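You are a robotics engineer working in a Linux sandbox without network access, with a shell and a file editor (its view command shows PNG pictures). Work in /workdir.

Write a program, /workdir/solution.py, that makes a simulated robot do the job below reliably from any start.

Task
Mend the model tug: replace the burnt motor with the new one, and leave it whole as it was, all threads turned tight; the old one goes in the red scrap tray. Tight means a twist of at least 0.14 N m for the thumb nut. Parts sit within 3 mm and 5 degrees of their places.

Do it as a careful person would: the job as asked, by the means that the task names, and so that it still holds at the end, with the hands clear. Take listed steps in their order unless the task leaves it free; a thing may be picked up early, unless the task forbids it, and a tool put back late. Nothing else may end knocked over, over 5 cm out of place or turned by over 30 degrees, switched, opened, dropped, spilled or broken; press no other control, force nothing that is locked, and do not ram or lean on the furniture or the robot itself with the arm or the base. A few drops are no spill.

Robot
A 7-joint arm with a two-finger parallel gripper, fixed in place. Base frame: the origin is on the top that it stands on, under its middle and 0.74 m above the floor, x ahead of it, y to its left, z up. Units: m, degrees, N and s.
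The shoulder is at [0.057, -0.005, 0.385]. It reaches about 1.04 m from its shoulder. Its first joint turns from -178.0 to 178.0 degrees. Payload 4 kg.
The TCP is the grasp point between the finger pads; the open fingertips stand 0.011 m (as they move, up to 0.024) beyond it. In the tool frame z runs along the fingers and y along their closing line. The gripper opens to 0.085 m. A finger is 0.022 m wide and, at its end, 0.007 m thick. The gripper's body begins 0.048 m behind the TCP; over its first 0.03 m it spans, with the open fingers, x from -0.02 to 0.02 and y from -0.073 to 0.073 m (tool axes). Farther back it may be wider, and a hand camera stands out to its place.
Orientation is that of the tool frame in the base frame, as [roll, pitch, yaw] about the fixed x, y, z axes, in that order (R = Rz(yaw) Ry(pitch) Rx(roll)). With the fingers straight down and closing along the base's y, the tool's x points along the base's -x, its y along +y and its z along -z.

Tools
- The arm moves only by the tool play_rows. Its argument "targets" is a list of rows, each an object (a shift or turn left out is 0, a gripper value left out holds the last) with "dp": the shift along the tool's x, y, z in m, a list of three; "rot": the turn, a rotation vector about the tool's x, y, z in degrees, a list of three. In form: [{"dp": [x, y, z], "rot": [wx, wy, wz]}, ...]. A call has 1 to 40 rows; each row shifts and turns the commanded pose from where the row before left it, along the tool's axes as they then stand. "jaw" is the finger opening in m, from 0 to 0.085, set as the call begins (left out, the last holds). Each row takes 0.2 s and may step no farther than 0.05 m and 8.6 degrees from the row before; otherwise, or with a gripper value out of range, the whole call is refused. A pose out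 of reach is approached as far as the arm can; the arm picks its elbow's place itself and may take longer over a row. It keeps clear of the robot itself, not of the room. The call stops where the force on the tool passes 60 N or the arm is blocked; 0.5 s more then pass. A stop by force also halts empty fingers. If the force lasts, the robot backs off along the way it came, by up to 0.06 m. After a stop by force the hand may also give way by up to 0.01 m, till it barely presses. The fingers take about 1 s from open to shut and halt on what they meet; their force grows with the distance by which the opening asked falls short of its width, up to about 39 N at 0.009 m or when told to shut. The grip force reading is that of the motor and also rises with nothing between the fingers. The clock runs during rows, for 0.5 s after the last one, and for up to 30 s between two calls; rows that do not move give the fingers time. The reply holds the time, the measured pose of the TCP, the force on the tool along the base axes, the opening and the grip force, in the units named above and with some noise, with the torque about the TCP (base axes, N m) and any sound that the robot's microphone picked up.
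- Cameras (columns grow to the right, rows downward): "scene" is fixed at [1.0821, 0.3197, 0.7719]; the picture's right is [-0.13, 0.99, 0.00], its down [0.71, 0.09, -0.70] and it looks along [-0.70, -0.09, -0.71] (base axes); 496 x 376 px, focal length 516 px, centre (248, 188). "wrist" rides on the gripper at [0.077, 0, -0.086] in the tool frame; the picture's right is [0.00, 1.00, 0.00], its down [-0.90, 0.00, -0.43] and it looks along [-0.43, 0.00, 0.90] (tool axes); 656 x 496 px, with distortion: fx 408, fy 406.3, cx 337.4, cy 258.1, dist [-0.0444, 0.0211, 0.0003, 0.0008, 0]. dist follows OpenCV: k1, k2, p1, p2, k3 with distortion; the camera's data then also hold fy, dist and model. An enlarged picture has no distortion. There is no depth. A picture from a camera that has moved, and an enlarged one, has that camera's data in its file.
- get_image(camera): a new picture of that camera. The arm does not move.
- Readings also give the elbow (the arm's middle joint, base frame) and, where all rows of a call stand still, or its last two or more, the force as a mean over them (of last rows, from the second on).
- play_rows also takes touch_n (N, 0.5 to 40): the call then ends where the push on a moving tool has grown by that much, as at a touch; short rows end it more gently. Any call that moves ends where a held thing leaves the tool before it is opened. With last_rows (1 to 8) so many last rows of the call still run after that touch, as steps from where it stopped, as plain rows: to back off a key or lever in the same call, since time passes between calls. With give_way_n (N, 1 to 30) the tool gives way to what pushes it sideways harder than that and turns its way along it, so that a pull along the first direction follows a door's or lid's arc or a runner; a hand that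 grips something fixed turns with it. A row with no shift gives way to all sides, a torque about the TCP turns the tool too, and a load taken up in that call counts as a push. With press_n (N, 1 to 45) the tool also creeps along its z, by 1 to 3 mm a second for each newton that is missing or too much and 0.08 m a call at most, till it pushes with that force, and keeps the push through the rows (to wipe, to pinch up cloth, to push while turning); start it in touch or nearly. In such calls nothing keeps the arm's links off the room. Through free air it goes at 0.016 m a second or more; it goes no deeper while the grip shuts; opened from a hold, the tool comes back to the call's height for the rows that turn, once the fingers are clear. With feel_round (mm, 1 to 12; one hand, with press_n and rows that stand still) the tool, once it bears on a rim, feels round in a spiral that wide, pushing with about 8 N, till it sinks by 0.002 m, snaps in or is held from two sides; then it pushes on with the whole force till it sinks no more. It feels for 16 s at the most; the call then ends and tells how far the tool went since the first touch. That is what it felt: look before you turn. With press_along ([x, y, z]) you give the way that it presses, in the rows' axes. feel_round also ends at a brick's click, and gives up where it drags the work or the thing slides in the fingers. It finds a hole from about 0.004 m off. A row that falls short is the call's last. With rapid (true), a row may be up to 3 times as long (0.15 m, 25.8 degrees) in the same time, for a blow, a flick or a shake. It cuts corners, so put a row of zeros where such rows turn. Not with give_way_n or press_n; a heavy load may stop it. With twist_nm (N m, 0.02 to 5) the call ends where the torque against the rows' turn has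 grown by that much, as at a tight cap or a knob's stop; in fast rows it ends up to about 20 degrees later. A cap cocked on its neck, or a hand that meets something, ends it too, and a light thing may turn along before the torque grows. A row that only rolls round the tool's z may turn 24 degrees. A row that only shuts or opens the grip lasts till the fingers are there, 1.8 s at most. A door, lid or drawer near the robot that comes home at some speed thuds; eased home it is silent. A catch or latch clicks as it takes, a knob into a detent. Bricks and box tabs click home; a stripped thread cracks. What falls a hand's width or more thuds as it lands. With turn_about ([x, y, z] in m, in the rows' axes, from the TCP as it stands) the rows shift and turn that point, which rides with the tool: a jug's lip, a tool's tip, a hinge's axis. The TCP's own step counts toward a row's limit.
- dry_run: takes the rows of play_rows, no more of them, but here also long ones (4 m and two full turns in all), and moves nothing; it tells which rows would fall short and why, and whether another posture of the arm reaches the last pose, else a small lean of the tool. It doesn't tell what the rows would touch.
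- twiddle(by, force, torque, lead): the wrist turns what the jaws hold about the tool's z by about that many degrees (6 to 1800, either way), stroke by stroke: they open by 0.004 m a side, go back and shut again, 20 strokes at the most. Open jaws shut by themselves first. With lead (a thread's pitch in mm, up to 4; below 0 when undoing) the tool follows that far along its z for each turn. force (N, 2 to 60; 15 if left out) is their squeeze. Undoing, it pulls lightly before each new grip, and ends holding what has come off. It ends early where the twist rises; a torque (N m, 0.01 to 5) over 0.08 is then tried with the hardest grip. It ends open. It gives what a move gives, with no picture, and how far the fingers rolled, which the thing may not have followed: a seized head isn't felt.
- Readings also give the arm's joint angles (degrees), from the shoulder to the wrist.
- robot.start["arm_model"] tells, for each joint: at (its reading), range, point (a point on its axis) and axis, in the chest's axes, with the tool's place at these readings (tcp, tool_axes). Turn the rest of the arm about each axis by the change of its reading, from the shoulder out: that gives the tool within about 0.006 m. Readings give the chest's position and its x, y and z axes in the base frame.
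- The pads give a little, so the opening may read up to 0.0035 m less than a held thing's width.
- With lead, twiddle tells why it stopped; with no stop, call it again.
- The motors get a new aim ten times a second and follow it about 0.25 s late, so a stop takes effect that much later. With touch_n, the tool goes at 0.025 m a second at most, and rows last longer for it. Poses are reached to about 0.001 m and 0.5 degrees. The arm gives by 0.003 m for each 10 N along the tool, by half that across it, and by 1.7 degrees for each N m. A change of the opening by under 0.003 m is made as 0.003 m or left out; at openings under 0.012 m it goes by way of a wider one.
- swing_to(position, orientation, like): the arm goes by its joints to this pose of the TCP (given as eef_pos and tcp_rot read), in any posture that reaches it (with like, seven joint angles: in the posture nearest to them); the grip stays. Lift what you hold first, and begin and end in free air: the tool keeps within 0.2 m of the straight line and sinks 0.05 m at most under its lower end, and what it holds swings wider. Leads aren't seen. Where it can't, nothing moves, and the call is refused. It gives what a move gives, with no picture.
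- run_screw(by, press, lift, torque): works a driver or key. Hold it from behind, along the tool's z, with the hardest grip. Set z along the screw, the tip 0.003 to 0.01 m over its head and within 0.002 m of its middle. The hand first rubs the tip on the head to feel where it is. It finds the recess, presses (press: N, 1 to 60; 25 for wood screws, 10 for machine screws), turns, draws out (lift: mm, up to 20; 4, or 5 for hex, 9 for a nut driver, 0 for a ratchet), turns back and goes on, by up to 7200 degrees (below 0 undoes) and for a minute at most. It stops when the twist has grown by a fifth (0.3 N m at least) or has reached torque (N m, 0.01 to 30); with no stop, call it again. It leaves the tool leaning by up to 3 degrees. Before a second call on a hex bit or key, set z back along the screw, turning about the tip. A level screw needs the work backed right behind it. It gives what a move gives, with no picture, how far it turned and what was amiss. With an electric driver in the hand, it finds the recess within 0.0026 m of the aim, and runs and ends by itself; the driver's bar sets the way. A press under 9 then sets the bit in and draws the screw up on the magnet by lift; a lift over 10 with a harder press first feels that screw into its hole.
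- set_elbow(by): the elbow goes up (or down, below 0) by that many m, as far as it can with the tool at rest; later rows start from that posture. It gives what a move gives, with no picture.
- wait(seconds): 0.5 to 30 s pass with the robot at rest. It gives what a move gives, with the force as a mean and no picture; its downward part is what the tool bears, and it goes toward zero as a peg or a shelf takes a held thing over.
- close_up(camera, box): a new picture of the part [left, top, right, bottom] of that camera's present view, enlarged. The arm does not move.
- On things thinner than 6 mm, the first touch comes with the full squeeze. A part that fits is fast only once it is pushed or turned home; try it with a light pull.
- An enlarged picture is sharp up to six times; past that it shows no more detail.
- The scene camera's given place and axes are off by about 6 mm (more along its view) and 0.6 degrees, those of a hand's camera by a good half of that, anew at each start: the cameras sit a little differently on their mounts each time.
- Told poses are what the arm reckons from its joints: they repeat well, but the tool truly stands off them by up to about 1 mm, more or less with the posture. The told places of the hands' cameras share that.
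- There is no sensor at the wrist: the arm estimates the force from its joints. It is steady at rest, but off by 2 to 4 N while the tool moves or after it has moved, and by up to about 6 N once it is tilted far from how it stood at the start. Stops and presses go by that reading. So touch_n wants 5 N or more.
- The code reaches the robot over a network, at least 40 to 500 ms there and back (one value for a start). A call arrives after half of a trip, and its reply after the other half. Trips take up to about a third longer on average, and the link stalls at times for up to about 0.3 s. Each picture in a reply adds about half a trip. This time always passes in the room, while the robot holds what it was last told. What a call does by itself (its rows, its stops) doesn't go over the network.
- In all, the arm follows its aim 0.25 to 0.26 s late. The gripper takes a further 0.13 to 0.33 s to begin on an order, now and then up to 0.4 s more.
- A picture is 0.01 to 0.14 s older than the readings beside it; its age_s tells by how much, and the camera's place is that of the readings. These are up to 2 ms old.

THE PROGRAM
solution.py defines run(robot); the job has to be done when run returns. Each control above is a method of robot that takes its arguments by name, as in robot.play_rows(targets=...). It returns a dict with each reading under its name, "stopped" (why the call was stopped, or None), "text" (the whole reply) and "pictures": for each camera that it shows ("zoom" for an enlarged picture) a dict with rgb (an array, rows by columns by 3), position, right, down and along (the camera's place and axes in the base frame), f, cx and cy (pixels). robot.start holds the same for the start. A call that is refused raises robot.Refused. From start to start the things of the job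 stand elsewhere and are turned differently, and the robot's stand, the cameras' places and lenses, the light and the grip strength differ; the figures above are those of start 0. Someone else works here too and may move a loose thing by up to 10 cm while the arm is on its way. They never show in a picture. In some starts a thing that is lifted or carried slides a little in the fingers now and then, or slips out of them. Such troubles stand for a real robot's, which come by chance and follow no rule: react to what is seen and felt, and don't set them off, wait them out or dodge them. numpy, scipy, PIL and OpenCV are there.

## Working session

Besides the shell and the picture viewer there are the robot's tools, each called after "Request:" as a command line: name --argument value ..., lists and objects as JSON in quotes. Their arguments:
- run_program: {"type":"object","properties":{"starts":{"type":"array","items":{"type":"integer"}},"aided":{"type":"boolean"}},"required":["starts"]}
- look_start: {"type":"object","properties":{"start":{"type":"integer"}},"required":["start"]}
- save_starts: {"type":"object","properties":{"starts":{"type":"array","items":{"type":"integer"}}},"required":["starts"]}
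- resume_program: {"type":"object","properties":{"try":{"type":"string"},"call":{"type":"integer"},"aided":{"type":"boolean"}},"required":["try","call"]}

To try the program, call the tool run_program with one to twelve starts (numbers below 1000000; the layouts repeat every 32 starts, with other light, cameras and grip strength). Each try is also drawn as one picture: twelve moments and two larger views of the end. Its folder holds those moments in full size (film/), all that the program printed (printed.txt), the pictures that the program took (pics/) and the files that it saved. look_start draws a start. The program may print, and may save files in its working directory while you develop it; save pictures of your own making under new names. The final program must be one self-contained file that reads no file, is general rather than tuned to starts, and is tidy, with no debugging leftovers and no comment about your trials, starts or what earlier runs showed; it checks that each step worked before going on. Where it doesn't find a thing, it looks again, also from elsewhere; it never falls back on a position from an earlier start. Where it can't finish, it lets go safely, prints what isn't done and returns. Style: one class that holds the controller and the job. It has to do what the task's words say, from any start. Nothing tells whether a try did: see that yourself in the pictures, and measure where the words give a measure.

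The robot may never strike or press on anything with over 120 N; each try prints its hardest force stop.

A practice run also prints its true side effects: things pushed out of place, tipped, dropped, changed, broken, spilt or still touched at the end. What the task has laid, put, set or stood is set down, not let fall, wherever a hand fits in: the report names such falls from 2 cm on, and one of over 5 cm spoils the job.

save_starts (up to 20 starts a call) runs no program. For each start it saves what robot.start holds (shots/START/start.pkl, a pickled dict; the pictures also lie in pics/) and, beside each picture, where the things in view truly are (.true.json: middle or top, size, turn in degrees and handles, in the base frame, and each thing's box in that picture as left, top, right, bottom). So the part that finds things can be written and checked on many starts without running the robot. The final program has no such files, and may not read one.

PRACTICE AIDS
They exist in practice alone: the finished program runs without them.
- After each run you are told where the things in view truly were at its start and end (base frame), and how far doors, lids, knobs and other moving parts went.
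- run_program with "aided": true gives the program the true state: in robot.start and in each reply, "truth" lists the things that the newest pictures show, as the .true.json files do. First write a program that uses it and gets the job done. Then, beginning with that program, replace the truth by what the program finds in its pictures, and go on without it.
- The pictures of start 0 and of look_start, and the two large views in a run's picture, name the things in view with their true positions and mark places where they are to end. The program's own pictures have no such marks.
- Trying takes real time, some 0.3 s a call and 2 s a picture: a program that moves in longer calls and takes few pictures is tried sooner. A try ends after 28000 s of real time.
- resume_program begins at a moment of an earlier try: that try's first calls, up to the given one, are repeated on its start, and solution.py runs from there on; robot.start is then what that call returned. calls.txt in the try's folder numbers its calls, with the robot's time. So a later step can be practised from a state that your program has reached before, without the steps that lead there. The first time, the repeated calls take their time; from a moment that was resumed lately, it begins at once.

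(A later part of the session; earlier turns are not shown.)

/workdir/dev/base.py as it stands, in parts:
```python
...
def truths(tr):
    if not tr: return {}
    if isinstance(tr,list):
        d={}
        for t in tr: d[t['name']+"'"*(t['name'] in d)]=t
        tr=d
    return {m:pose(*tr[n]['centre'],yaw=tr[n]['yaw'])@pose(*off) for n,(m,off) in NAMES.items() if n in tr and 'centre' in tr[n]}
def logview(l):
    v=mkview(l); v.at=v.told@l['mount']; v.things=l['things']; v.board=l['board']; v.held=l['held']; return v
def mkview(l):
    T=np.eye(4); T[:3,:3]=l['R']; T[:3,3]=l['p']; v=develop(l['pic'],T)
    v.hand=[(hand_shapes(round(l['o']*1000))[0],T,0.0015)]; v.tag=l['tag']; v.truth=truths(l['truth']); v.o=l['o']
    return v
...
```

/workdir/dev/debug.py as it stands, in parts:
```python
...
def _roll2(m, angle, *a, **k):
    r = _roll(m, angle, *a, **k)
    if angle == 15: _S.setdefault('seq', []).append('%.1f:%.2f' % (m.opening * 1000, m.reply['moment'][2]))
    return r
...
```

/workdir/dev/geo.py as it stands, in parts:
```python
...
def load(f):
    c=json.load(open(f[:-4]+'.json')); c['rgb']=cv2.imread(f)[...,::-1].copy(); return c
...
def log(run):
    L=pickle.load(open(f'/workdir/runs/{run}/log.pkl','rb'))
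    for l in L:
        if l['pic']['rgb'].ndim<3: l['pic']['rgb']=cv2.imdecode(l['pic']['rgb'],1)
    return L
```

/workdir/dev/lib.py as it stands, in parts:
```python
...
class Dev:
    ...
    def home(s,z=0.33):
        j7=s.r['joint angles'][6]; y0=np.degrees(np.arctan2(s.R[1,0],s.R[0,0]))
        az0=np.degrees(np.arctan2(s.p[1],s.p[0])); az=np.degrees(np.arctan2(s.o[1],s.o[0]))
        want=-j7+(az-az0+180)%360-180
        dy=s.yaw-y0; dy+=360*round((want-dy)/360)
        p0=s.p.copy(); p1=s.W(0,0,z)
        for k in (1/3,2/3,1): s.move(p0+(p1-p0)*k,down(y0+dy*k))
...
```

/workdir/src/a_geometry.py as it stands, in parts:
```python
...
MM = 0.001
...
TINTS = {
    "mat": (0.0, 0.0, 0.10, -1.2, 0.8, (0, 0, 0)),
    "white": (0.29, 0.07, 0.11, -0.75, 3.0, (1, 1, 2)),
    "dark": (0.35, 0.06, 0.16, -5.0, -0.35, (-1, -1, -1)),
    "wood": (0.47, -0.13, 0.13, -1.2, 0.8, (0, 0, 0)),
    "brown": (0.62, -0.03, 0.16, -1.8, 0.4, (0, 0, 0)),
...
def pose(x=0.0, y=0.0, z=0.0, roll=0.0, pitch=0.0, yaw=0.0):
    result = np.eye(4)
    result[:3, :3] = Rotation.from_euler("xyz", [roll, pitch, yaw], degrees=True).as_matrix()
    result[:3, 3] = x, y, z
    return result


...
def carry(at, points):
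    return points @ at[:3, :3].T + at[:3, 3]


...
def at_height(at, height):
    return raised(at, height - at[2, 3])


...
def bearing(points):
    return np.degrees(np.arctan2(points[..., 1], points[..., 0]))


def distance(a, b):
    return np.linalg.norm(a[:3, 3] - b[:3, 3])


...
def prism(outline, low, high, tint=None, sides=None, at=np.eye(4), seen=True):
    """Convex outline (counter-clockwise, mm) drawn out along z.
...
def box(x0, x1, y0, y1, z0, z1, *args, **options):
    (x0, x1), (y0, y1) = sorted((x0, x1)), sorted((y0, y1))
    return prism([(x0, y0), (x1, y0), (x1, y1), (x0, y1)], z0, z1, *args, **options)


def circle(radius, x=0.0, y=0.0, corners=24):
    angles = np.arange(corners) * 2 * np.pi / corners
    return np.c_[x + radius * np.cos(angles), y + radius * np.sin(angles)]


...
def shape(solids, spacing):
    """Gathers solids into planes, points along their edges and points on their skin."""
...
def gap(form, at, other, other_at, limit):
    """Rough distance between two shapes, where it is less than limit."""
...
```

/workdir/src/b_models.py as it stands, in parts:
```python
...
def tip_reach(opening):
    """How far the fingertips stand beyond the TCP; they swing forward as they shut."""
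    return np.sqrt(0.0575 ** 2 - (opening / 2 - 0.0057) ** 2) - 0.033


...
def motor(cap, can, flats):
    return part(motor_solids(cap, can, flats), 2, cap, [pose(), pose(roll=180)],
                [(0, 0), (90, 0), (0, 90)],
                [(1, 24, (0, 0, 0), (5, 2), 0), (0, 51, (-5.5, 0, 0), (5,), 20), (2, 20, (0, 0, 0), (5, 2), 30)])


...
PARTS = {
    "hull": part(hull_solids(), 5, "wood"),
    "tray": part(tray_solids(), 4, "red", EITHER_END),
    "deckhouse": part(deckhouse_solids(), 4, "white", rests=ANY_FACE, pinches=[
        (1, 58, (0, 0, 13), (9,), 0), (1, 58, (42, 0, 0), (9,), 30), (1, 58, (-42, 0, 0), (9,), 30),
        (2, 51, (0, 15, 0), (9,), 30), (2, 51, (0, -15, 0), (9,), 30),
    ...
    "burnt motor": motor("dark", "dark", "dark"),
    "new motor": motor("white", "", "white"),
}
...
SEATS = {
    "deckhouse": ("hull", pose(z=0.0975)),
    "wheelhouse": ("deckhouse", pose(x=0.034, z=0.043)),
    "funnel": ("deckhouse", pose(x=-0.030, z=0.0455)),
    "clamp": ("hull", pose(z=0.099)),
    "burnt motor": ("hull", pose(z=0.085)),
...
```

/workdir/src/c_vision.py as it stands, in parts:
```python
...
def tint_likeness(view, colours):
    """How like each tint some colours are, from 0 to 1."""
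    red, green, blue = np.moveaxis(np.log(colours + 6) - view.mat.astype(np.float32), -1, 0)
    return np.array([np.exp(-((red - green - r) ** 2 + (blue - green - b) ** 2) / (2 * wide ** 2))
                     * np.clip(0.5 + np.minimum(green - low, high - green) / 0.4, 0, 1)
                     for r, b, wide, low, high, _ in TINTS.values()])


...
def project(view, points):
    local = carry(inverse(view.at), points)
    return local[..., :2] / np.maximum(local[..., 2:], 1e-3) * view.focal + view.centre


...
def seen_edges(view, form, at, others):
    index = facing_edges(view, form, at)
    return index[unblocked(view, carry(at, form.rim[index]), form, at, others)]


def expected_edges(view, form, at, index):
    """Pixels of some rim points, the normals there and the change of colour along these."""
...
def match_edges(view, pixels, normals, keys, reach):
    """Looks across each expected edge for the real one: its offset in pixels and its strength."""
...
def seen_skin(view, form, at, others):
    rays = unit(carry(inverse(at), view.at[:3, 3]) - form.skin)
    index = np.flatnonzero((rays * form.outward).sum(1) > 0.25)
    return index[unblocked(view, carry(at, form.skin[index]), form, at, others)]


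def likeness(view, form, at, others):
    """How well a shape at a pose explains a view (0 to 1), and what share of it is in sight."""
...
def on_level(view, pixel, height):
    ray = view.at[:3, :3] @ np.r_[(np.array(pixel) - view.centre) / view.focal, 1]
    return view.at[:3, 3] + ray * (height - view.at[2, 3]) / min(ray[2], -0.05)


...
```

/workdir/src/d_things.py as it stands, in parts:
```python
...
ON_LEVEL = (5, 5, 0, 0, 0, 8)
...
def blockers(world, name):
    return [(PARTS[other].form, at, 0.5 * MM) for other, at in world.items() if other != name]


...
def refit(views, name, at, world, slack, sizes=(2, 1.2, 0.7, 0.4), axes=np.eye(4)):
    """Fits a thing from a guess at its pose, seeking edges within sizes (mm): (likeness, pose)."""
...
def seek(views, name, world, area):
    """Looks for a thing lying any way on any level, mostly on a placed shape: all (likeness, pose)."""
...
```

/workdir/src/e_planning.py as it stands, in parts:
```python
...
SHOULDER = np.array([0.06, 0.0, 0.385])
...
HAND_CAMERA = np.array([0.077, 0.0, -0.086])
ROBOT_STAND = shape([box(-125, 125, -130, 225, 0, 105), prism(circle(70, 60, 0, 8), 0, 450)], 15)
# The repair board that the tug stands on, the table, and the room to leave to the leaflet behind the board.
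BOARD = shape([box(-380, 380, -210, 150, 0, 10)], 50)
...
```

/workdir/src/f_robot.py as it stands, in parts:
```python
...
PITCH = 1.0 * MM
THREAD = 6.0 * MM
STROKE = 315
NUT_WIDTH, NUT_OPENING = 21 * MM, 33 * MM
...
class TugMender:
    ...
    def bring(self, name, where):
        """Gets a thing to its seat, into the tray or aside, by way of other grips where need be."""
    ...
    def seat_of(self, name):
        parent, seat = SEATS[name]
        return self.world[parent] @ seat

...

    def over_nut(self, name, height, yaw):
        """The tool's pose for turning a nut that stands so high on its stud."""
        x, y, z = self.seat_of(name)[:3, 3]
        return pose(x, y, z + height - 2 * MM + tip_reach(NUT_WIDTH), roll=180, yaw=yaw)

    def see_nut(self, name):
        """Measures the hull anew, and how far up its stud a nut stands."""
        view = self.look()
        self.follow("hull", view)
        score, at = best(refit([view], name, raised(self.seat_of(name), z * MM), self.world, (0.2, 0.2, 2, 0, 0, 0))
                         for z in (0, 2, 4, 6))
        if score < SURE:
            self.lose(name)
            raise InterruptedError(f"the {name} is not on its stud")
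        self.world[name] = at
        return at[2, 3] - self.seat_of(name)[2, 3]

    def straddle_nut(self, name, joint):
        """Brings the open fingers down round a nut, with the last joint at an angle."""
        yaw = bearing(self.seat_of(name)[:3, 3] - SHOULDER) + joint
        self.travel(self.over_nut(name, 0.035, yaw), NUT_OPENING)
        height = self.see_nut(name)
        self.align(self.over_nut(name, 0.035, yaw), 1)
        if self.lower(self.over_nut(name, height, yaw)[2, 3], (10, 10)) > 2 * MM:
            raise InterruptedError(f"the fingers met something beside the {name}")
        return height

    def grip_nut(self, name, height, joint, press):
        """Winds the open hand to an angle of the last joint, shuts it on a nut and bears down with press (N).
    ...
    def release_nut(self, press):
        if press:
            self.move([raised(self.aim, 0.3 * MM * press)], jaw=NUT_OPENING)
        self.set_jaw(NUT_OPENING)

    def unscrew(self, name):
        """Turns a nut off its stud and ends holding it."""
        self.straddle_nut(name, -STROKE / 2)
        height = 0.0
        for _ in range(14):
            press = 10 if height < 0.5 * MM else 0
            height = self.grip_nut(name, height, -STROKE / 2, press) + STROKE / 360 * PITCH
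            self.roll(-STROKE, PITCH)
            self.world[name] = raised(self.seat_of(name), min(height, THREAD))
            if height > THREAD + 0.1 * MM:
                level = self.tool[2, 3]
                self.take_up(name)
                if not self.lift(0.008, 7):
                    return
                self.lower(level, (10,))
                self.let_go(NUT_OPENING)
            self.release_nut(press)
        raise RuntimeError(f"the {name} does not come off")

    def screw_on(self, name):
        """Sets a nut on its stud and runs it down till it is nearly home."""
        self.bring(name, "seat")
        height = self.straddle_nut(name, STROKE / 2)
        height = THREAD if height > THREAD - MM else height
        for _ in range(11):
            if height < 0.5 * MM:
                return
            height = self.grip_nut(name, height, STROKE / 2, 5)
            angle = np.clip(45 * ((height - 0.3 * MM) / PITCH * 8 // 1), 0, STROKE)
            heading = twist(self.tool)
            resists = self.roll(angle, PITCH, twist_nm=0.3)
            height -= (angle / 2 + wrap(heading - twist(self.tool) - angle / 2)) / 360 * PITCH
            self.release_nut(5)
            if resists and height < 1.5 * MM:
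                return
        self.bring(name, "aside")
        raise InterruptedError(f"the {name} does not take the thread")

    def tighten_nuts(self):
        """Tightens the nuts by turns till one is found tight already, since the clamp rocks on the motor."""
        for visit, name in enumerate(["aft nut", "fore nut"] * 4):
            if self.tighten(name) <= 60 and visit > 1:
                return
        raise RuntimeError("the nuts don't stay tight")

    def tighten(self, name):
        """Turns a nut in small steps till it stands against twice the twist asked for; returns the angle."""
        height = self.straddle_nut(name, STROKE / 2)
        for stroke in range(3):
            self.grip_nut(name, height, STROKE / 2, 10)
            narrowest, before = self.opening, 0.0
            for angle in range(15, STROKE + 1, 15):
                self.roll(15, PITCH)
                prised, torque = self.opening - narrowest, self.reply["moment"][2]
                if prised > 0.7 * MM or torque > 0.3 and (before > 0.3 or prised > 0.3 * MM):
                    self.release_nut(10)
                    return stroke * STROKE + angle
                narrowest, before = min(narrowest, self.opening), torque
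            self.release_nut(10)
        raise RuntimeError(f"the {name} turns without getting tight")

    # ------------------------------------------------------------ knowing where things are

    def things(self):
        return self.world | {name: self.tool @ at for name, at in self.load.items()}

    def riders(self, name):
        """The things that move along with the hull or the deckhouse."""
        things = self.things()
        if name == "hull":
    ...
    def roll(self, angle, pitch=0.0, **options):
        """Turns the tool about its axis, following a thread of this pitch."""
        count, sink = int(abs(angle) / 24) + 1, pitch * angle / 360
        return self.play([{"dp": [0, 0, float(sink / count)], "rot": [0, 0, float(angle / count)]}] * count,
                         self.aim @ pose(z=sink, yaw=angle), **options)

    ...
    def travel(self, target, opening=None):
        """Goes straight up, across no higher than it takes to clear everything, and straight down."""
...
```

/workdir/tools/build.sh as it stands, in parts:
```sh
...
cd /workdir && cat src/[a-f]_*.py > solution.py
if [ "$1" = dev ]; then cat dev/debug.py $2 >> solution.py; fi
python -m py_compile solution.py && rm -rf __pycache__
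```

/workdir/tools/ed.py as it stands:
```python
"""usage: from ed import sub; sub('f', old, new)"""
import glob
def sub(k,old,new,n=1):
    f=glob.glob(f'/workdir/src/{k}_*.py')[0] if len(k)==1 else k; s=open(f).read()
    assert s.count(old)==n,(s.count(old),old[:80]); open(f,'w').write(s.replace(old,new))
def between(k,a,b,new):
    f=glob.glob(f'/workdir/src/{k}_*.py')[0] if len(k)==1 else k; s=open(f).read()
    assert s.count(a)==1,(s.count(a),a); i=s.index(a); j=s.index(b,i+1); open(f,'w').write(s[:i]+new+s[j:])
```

```bash
cd /workdir && cat dev/t_track.py | head -40; cat dev/mock.py; cat > /tmp/a.py <<'E'
exec(open('/workdir/dev/base.py').read())
L=geo.log('023_start99'); v=logview(L[53]); w=logview(L[54])
for vv,px in ((v,(290,480)),(v,(272,445)),(v,(245,430)),(w,(640,408)),(w,(600,405))): print(on_level(vv,px,0.0),on_level(vv,px,0.03),on_level(vv,px,0.06))
for r in sorted(glob.glob('runs/019_*'))[:1]+sorted(glob.glob('runs/020_*'))[:1]:
    print([l['tag'] for l in pickle.load(open(r+'/log.pkl','rb'))])
print(list(pickle.load(open('dev/mounts.pkl','rb')))[:3])
E
python /tmp/a.py
```

```text
exec(open('/workdir/dev/base.py').read())
MO=pickle.load(open('/workdir/dev/mounts.pkl','rb'))
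TAG={'tug deckhouse':'deckhouse','thumb nut':'fore nut','blue motor clamp':'clamp','new motor':'new motor','burnt motor':'burnt motor'}
out={}
for run in sys.argv[1:]:
    L=geo.log(run); W={}; H=at_height(truths(L[0]['truth'])['deckhouse'],0); G=None
    for i,l in enumerate(L):
        W.update(truths(l['truth'])); W.setdefault('hull',H)
        if 'dist' not in l['pic']: continue
        v=mkview(l); v.at=v.told@MO[run]
        k,_,n=l['tag'].partition(' '); n=TAG.get(n)
        w=dict(W)
        if n=='fore nut' and 'aft nut' in v.truth and distance(w['aft nut'],v.tool)<distance(w['fore nut'],v.tool): n='aft nut'
        if 'nut' in str(n) and 'aft nut' not in v.truth: w.pop('aft nut',None)
        if distance(at_height(v.tool,0),H)<0.06 and i>4:
            t=time.time(); sc,at=track(v,'hull',w['hull'],w); out.setdefault('hull '+k+' '+str(n)[-5:],[]).append(np.r_[sc,err(at,w['hull']),time.time()-t])
        if n and n in v.truth:
            if k in('pre','look','grip'):
                t=time.time(); sc,at=track(v,n,w[n],w); out.setdefault(k+' '+n[-5:],[]).append(np.r_[sc,err(at,w[n]),time.time()-t])
                if k=='grip': G=inverse(v.tool)@at
            if k in('grip','over','low','set') and G is not None:
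                t=time.time(); sc,at=track_held(v,n,v.tool@G,w); s2,a2=refit([v],n,v.tool@G,w,BETWEEN_PADS,WIDE,v.tool)
                d=inverse(v.tool)@at; d2=inverse(v.tool)@a2
                f=lambda d:np.r_[(d[:3,3]-G[:3,3])*1000,Rotation.from_matrix(d[:3,:3]@G[:3,:3].T).as_rotvec(degrees=True)]
                if i>24 or 'nut' not in n:
                    out.setdefault('held '+n[-5:],[]).append(np.r_[sc,f(d),time.time()-t]); out.setdefault('loose '+n[-5:],[]).append(np.r_[s2,f(d2),0])
for k in sorted(out):
    a=np.array(out[k]); print('%-18s n%3d'%(k,len(a)),'score min %.2f med %.2f'%(a[:,0].min(),np.median(a[:,0])),'mean',a[:,1:7].mean(0).round(1),'max',abs(a[:,1:7]).max(0).round(1),'%.2fs'%a[:,7].mean())
exec(open('/workdir/dev/base.py').read())
def layout(s):
    T=json.load(open(glob.glob(f'/workdir/shots/{s}/pics/*scene.true.json')[0])); T=T if isinstance(T,list) else T.get('things',T)
    return truths({t['name']:t for t in T if 'centre' in t})
def mender(s):
    st=geo.start(s); R=SimpleNamespace(start=st,Refused=KeyError); m=TugMender(R); tr=layout(s)
    H=at_height(tr['deckhouse'],0); m.board=H; m.world={'hull':H}
    for n,(p,seat) in SEATS.items():
        if n!='new motor': m.world[n]=m.world[p]@seat
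    m.world['tray']=H@pose(.235,.05); m.world['new motor']=tr.get('new motor',H@pose(-.2,-.09,.02,yaw=50))
    m.fixtures+=[(BOARD,H),(SURROUNDINGS,H)]
    m.bare=(abs(CELLS[...,0])<.37)&(CELLS[...,1]>-.205)&(CELLS[...,1]<.145)&~((abs(CELLS[...,0])<.13)&(abs(CELLS[...,1])<.06))
    m.reaches=lambda t:True; m.aim=m.tool=H@pose(z=.2,roll=180); m.joint=last_joint(m.tool)
    return m
def rel(m,at):
    d=inverse(m.board)@at; return '(%.0f %.0f %.0f|%.0f %.0f %.0f)'%(*d[:3,3]*1000,*Rotation.from_matrix(d[:3,:3]).as_euler('xyz',degrees=True))
def bring(m,name,where,out):
    for k in range(6):
        if m.is_at(name,where): return
        t=time.time(); g,parent,place=m.plan(name,where,'mat'); a=m.world[name]@g.at; P=m.placed(parent,place); b=P@g.at
        out.append('%s>%s w%.0f t%.0f/%.0f j%.0f/%.0f%s'%(name[:5],rel(m,P) if not parent else parent,g.width*1000,180-lean(a),180-lean(b),last_joint(a),last_joint(b),' %.0fs'%(time.time()-t) if time.time()-t>1.5 else ''))
        m.relocate(name,P)
    out.append('LOOP')
if __name__=='__main__' and len(sys.argv)>1: exec(sys.argv[1])
[ 0.11 -0.01  0.  ] [0.12 0.05 0.03] [0.13 0.11 0.06]
[0.1  0.04 0.  ] [0.12 0.09 0.03] [0.13 0.14 0.06]
[0.08 0.06 0.  ] [0.1  0.11 0.03] [0.12 0.16 0.06]
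[0.1  0.02 0.  ] [0.12 0.06 0.03] [0.15 0.1  0.06]
[0.1  0.05 0.  ] [0.12 0.08 0.03] [0.14 0.11 0.06]
['high', 'scene', 'closed', 'closed', 'closed', 'house grip', 'house up', 'house over', 'house low', 'parked', 'open', 'open', 'open', 'aft', 'scene2', 'motor', 'parked', 'house grip', 'house up', 'house over', 'house set', 'closed']
['high', 'scene', 'closed', 'closed', 'closed', 'look tug deckhouse', 'pre tug deckhouse', 'grip tug deckhouse', 'over tug deckhouse', 'low tug deckhouse', 'set tug deckhouse', 'open', 'open', 'open', 'nut at', 'grip nut', 'over thumb nut', 'low thumb nut', 'set thumb nut', 'nut at', 'grip nut', 'over thumb nut', 'low thumb nut', 'set thumb nut', 'look blue motor clamp', 'pre blue motor clamp', 'grip blue motor clamp', 'over blue motor clamp', 'low blue motor clamp', 'set blue motor clamp', 'look burnt motor', 'pre burnt motor', 'grip burnt motor', 'over burnt motor', 'low burnt motor', 'set burnt motor', 'tray', 'bed', 'look new motor', 'pre new motor', 'grip new motor', 'lost new motor', 'lost', 'look new motor', 'pre new motor', 'grip new motor', 'over new motor', 'low new motor', 'set new motor', 'bed motor', 'look blue motor clamp', 'pre blue motor clamp', 'grip blue motor clamp', 'over blue motor clamp', 'low blue motor clamp', 'set blue motor clamp', 'bed clamp', 'look thumb nut', 'pre thumb nut', 'grip thumb nut', 'over thumb nut', 'low thumb nut', 'set thumb nut', 'run', 'look thumb nut', 'pre thumb nut', 'grip thumb nut', 'over thumb nut', 'low thumb nut', 'set thumb nut', 'run', 'tight', 'tight', 'tight', 'tight', 'tight', 'tight', 'tight', 'tight', 'open', 'look tug deckhouse', 'pre tug deckhouse', 'grip tug deckhouse', 'over tug deckhouse', 'low tug deckhouse', 'set tug deckhouse', 'closed']
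['019_start0', '019_start11', '019_start12']
```

```bash
cd /workdir && cat > dev/mkset.py <<'E'
"""builds dev/views.pkl: calibrated views with the true world (things never seen yet are left out)"""
exec(open('/workdir/dev/base.py').read())
MO=pickle.load(open('/workdir/dev/mounts.pkl','rb')); out=[]
for r in sorted(glob.glob('runs/019_*')+glob.glob('runs/02[0-9]_*')):
    run=r[5:]
    try: L=pickle.load(open(r+'/log.pkl','rb'))
    except Exception: continue
    if not L or not L[0]['truth'] or (run not in MO and 'mount' not in L[0]): continue
    W={}; H=None
    for l in L:
        t=truths(l['truth'])
        if 'deckhouse' in t: H=at_height(t['deckhouse'],0); break
    W['hull']=H
    for n,(p,seat) in SEATS.items():
        if n!='new motor': W[n]=W[p]@seat
    W['tray']=H@pose(.235,.05)
    for i,l in enumerate(L):
        t=truths(l['truth']); nuts=[t.pop(k) for k in('fore nut','aft nut') if k in t]; W.update(t)
        for a in nuts: W[min(('fore nut','aft nut'),key=lambda k:distance(W[k],a))]=a
        if 'dist' not in l['pic']: continue
        out.append(dict(run=run,i=i,l={k:l[k] for k in('tag','pic','p','R','o','truth')},mount=MO[run] if run in MO else L[-1]['mount'],W=dict(W),H=H,seen=list(t)+['nut']*len(nuts)))
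pickle.dump(out,open('dev/views.pkl','wb')); print(len(out))
E
python dev/mkset.py; cat >> dev/base.py <<'E'
def setview(e):
    l=dict(e['l']); l['pic']=dict(l['pic'])
    if l['pic']['rgb'].ndim<3: l['pic']['rgb']=cv2.imdecode(l['pic']['rgb'],1)
    v=mkview(l); v.at=v.told@e['mount']; v.hand.append((ROBOT_STAND,np.eye(4),0)); return v
E
PYTHONPATH=tools python - <<'E'
from ed import *
sub('e','ROBOT_STAND = shape([box(-125, 125, -130, 225, 0, 105), prism(circle(70, 60, 0, 8), 0, 450)], 15)',
'''ROBOT_STAND = shape([prism(circle(115, corners=16), 0, 63), box(-115, 124, -130, 225, 62, 105),
                     prism(circle(70, 60, 0, 8), 105, 450), prism(circle(45, -45, 165, 8), 105, 700)], 12)''')
sub('a','''    "dark": (''','''    "steel": (0.29, 0.07, 0.14, -5.0, 3.0, (0, 0, 0)),
    "dark": (''')
sub('b','motor("white", "", "white")','motor("white", "", "steel")')
E
cat > /tmp/a.py <<'E'
exec(open('/workdir/dev/base.py').read())
import sys
D=pickle.load(open('dev/views.pkl','rb')); part=int(sys.argv[1])
rows=[]; k=0
for e in D:
    W=dict(e['W']); m=W.pop('new motor',None)
    if m is None or m[2,3]>0.025 or e['l']['o']<0.07 and 'new motor' not in e['seen']: continue
    k+=1
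    if k%6!=part*3: continue
    v=setview(e); form=PARTS['new motor'].form; oth=blockers(W,None)
    def comp(at):
        edges = seen_edges(v, form, at, oth + v.hand); skin = seen_skin(v, form, at, oth + v.hand)
        if len(edges) < 12 or len(skin) < 3: return None
        offset, strength = match_edges(v, *expected_edges(v, form, at, edges), 3)
        grain = max(1.0, 0.3 * MM * v.focal[0] / distance(v.at, at))
        outline = np.average(strength * np.exp(-0.5 * (offset / grain) ** 2), weights=form.weight[edges])
        u, w = np.round(project(v, carry(at, form.skin[skin]))).astype(int).T
        c = tint_likeness(v, v.rgb[w, u])[form.tints[skin], np.arange(len(skin))]
        per=[c[form.tints[skin]==list(TINTS).index(t)] for t in('white','steel','brass')]
        pen=min(gap(form,at,o,a,0.001) for o,a,_ in oth)
        return [outline,*[p.mean() if len(p) else np.nan for p in per],len(per[2]),likeness(v,form,at,oth)[1],pen*1000,distance(v.at,at)*1000,*(inverse(e['H'])@at)[:3,3]*1000]
    if 'new motor' in e['seen']:
        s,at=refit([v],'new motor',m,W,ON_LEVEL); c=comp(at)
        if c: rows.append((1,s,*c,e['run'],e['i']))
    for s,at in seek([v],'new motor',W,(BOARD,e['H'])):
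        if distance(at,m)>0.04 and s>0.35:
            c=comp(at)
            if c: rows.append((0,s,*c,e['run'],e['i']))
pickle.dump(rows,open(f'/tmp/rows{part}.pkl','wb'))
E
time (python /tmp/a.py 0 & python /tmp/a.py 1; wait); python - <<'E'
import pickle,numpy as np
np.set_printoptions(precision=2,suppress=True,linewidth=170)
R=pickle.load(open('/tmp/rows0.pkl','rb'))+pickle.load(open('/tmp/rows1.pkl','rb'))
for lab in (1,0):
    A=np.array([r[1:-2] for r in R if r[0]==lab]); print(lab,len(A),'score outline white steel brass nbrass share pen dist x y z'); print(np.nanpercentile(A,[0,5,25,50,75,95,100],0))
for r in sorted([r for r in R if r[0]==0],key=lambda r:-r[1])[:25]: print(np.array(r[1:-2]),r[-2:])
E
```

```text
2174
Still running in the background as job /tmp/bash_jobs.1000/bd6fb0fa1cae (pid 5061).
```

```bash
ps aux | grep a.py | head -4; ls -la /tmp/rows*; cat /tmp/bash_jobs.1000/bd6fb0fa1cae/stderr | tail -5; free -m
```

```text
agent     5298  0.0  0.0   4320  2592 ?        S    22:09   0:00 grep a.py
               total        used        free      shared  buff/cache   available
Mem:            3984        2925         943          13         347        1059
Swap:              0           0           0ls: cannot access '/tmp/rows*': No such file or directory
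```

```bash
cd /workdir && PYTHONPATH=tools python - <<'E'
from ed import *
between('f','    def over_nut(self','    def see_nut','''    def over_nut(self, name, height, yaw):
        """The tool's pose for turning a nut that stands so high on its stud.

        The light hull creeps along with the fingers, so they aim a little towards where it first stood.
        """
        x, y, z = self.seat_of(name)[:3, 3]
        back = np.clip((self.board @ SEATS[name][1])[:2, 3] - (x, y), -0.4 * MM, 0.4 * MM)
        return pose(*back + (x, y), z + height - 2 * MM + tip_reach(NUT_WIDTH), roll=180, yaw=yaw)

''')
between('f','    def straddle_nut(self','        self.travel(self.over_nut','''    def straddle_nut(self, name):
        """Brings the open fingers down round a nut; returns how far up its stud it stands."""
        yaw = bearing(self.seat_of(name)[:3, 3] - SHOULDER) + np.clip(self.roll_now(), -120, 120)
''')
sub('f','self.straddle_nut(name, -STROKE / 2)','self.straddle_nut(name)')
sub('f','self.straddle_nut(name, STROKE / 2)','self.straddle_nut(name)',2)
between('f','    def screw_on(self','    # ------------------------------------------------------------ knowing','''    def screw_on(self, name):
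        """Sets a nut on its stud and runs it down till it is nearly home."""
        self.bring(name, "seat")
        height = self.straddle_nut(name)
        height = THREAD if height > THREAD - MM else height
        for _ in range(11):
            if height < 0.5 * MM:
                return
            height = self.grip_nut(name, height, STROKE / 2, 5)
            angle = np.clip(45 * ((height - 0.2 * MM) / PITCH * 8 // 1), 0, STROKE)
            self.roll(angle, PITCH)
            height -= angle / 360 * PITCH
            self.release_nut(5)
        self.bring(name, "aside")
        raise InterruptedError(f"the {name} does not take the thread")

    def tighten_nuts(self):
        """Tightens the nuts by turns till one is found tight already, since the clamp rocks on the motor."""
        for visit, name in enumerate(["aft nut", "fore nut"] * 4):
            if self.tighten(name) < 90 and visit > 1:
                return
        raise RuntimeError("the nuts don't stay tight")

    def tighten(self, name):
        """Turns a nut in small steps till its corners prise the fingers apart; returns the angle.

        Against the full grip that takes some 0.3 N m, once the fingers lie on the nut's narrowest width.
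        """
        height = self.straddle_nut(name)
        for stroke in range(4):
            self.grip_nut(name, height, STROKE / 2, 10)
            widest = narrowest = self.opening
            for angle in range(13, STROKE, 13):
                self.roll(13, PITCH)
                prised, bedded = self.opening - narrowest, widest - narrowest > 0.6 * MM
                if prised > (0.6 if bedded else 1.2) * MM:
                    self.release_nut(10)
                    return stroke * STROKE + angle
                if self.opening > widest:
                    widest = self.opening
                narrowest = min(narrowest, self.opening)
            self.release_nut(10)
        raise RuntimeError(f"the {name} turns without getting tight")

''')
E
sleep 400; cat /tmp/bash_jobs.1000/bd6fb0fa1cae/stdout
```

```text
2174
```

```bash
cd /workdir && PYTHONPATH=tools python - <<'E'
from ed import *
between('f','            widest = narrowest = self.opening','            self.release_nut(10)\n        raise RuntimeError(f"the {name} turns','''            openings = [self.opening]
            for angle in range(13, STROKE, 13):
                self.roll(13, PITCH)
                openings.append(self.opening)
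                low = np.flatnonzero(np.less(openings, min(openings) + 0.2 * MM))[-1]
                bedded = max(openings[:low + 1]) - openings[low] > 0.6 * MM
                if self.opening - openings[low] > (0.6 if bedded else 1.2) * MM:
                    self.release_nut(10)
                    return stroke * STROKE + angle
''')
sub('dev/debug.py','if angle == 15:','if angle == 13:')
E
sleep 300; cat /tmp/bash_jobs.1000/bd6fb0fa1cae/stdout; ls /tmp/rows*
```

```text
2174ls: cannot access '/tmp/rows*': No such file or directory
```

```bash
cd /workdir; ps aux | grep a.py | head -2; which py-spy; python - <<'E'
import pickle,numpy as np
D=pickle.load(open('dev/views.pkl','rb'))
k=0
for e in D:
    m=e['W'].get('new motor')
    if m is None or m[2,3]>0.025 or e['l']['o']<0.07 and 'new motor' not in e['seen']: continue
    k+=1
print(k)
E
```

```text
1408which: no py-spy in (/usr/local/sbin:/usr/local/bin:/usr/sbin:/usr/bin:/sbin:/bin)
```

```bash
cd /workdir; sleep 120; cat /tmp/bash_jobs.1000/bd6fb0fa1cae/stdout; ls /tmp/rows*
```

```text
2174
1 190 score outline white steel brass nbrass share pen dist x y z
[[   0.15    0.38    0.04    0.62    0.      0.      0.05    1.    126.98 -324.17 -141.     20.  ]
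 [   0.51    0.59    0.69    0.73    0.02    0.      0.15    1.    150.14 -275.81  -87.68   20.  ]
 [   0.69    0.67    0.82    0.84    0.34    4.      0.47    1.    260.36 -232.69  -52.46   20.  ]
 [   0.75    0.72    0.89    0.88    0.54   10.      0.67    1.    358.1  -224.52   30.38   20.  ]
 [   0.79    0.78    0.95    0.92    0.69   12.      0.74    1.    395.17 -186.48   99.02   20.  ]
 [   0.83    0.85    0.98    0.96    0.8    16.      0.81    1.    490.87  -52.43  108.11   20.  ]
 [   0.92    0.91    1.      0.98    0.95   16.      0.87    1.    551.56  -37.18  112.68   20.  ]]
0 1592 score outline white steel brass nbrass share pen dist x y z
[[   0.35    0.21    0.      0.      0.      0.      0.1   -19.5    31.8  -400.29 -247.55    1.45]
 [   0.36    0.26    0.42    0.21    0.      0.      0.14  -13.91  139.07 -289.5  -218.42   19.9 ]
 [   0.41    0.36    0.79    0.87    0.      0.      0.22   -3.92  165.84  -56.22 -115.     21.85]
 [   0.46    0.44    0.91    0.95    0.05    0.      0.3    -0.99  200.91    2.04   -5.91   81.9 ]
 [   0.54    0.55    0.95    0.97    0.13    4.      0.44    1.    289.83   55.04  154.15   87.95]
 [   0.68    0.77    0.98    0.99    0.89   12.      0.66    1.    380.97  167.92  174.42  111.55]
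 [   0.88    0.99    1.      1.      0.99   16.      0.78    1.    505.12  325.3   272.9   130.05]]
[   0.88    0.84    0.95     nan     nan    0.      0.25  -14.98  182.61  112.97 -165.02   81.9 ] ('019_start0', 16)
[   0.87    0.83    0.96     nan     nan    0.      0.24  -14.48  185.72  153.64 -136.63   84.9 ] ('020_start41', 96)
[   0.86    0.81    0.97     nan     nan    0.      0.21  -14.72  143.79   39.2  -164.39   84.9 ] ('023_start106', 18)
[   0.85    0.85    0.98     nan     nan    0.      0.22  -15.25  143.05   38.72 -165.39   83.85] ('023_start105', 14)
[   0.85    0.85    0.96     nan     nan    0.      0.23  -14.72  186.88  153.6  -135.35   83.85] ('020_start41', 96)
[   0.84    0.77    0.99     nan     nan    0.      0.26  -14.02  185.58  153.41 -164.19   84.9 ] ('020_start41', 96)
[   0.84    0.78    0.97     nan     nan    0.      0.21  -14.72  140.64   39.2  -164.03   84.9 ] ('023_start109', 14)
[   0.83    0.78    0.95     nan     nan    0.      0.21  -15.43  135.36   40.24 -163.81   84.9 ] ('022_start44', 22)
[   0.83    0.83    0.96     nan     nan    0.      0.23  -14.96  180.77  112.94 -165.77   83.85] ('019_start0', 16)
[   0.82    0.81    0.97     nan     nan    0.      0.2   -15.1   141.84   38.64 -165.09   83.85] ('023_start109', 14)
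[   0.82    0.8     0.99     nan     nan    0.      0.25  -14.03  186.73  153.34 -165.5    83.85] ('020_start41', 96)
[  0.8    0.81   0.91    nan    nan   0.     0.29 -16.5  294.6   44.54  20.02 114.85] ('019_start5', 0)
[   0.79    0.79    0.97     nan     nan    0.      0.2   -15.03  144.98   38.64 -165.5    83.85] ('023_start106', 18)
[  0.78   0.75   0.98    nan    nan   0.     0.21 -16.03 206.69  -8.12 -21.12 114.85] ('019_start11', 4)
[   0.78    0.75    0.96     nan     nan    0.      0.25  -14.59  191.21  114.06 -164.96   83.85] ('019_start16', 22)
[   0.78    0.7     0.93     nan     nan    0.      0.21  -15.07  142.33   43.33 -140.4    84.9 ] ('023_start113', 15)
[   0.77    0.83    0.96     nan     nan    0.      0.19  -15.25  136.52   39.7  -164.95   83.85] ('022_start44', 22)
[   0.77    0.75    0.95     nan     nan    0.      0.25  -14.22  190.97  115.51 -165.08   83.85] ('019_start7', 16)
[   0.77    0.68    0.95     nan     nan    0.      0.28  -14.98  192.83  115.48 -164.15   81.9 ] ('019_start7', 16)
[   0.76    0.73    0.96     nan     nan    0.      0.23  -14.76  193.42  114.17 -164.73   83.85] ('019_start4', 9)
[  0.76   0.7     nan   0.87    nan   0.     0.22  -1.48 149.9  -31.92  10.36  81.9 ] ('020_start44', 32)
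[   0.75    0.71    0.97     nan     nan    0.      0.26  -14.24  191.35  115.67 -165.11   83.85] ('019_start7', 9)
[  0.75   0.73   0.92    nan    nan   0.     0.2   -3.73 178.16  39.36 -11.41  83.85] ('019_start2', 10)
[   0.75    0.65    0.96     nan     nan    0.      0.34  -14.84  190.66  116.99 -163.23   84.9 ] ('019_start4', 22)
[   0.74    0.65    0.95     nan     nan    0.      0.26  -14.98  195.27  114.13 -163.82   81.9 ] ('019_start4', 9)
/tmp/rows0.pkl
/tmp/rows1.pkl
```

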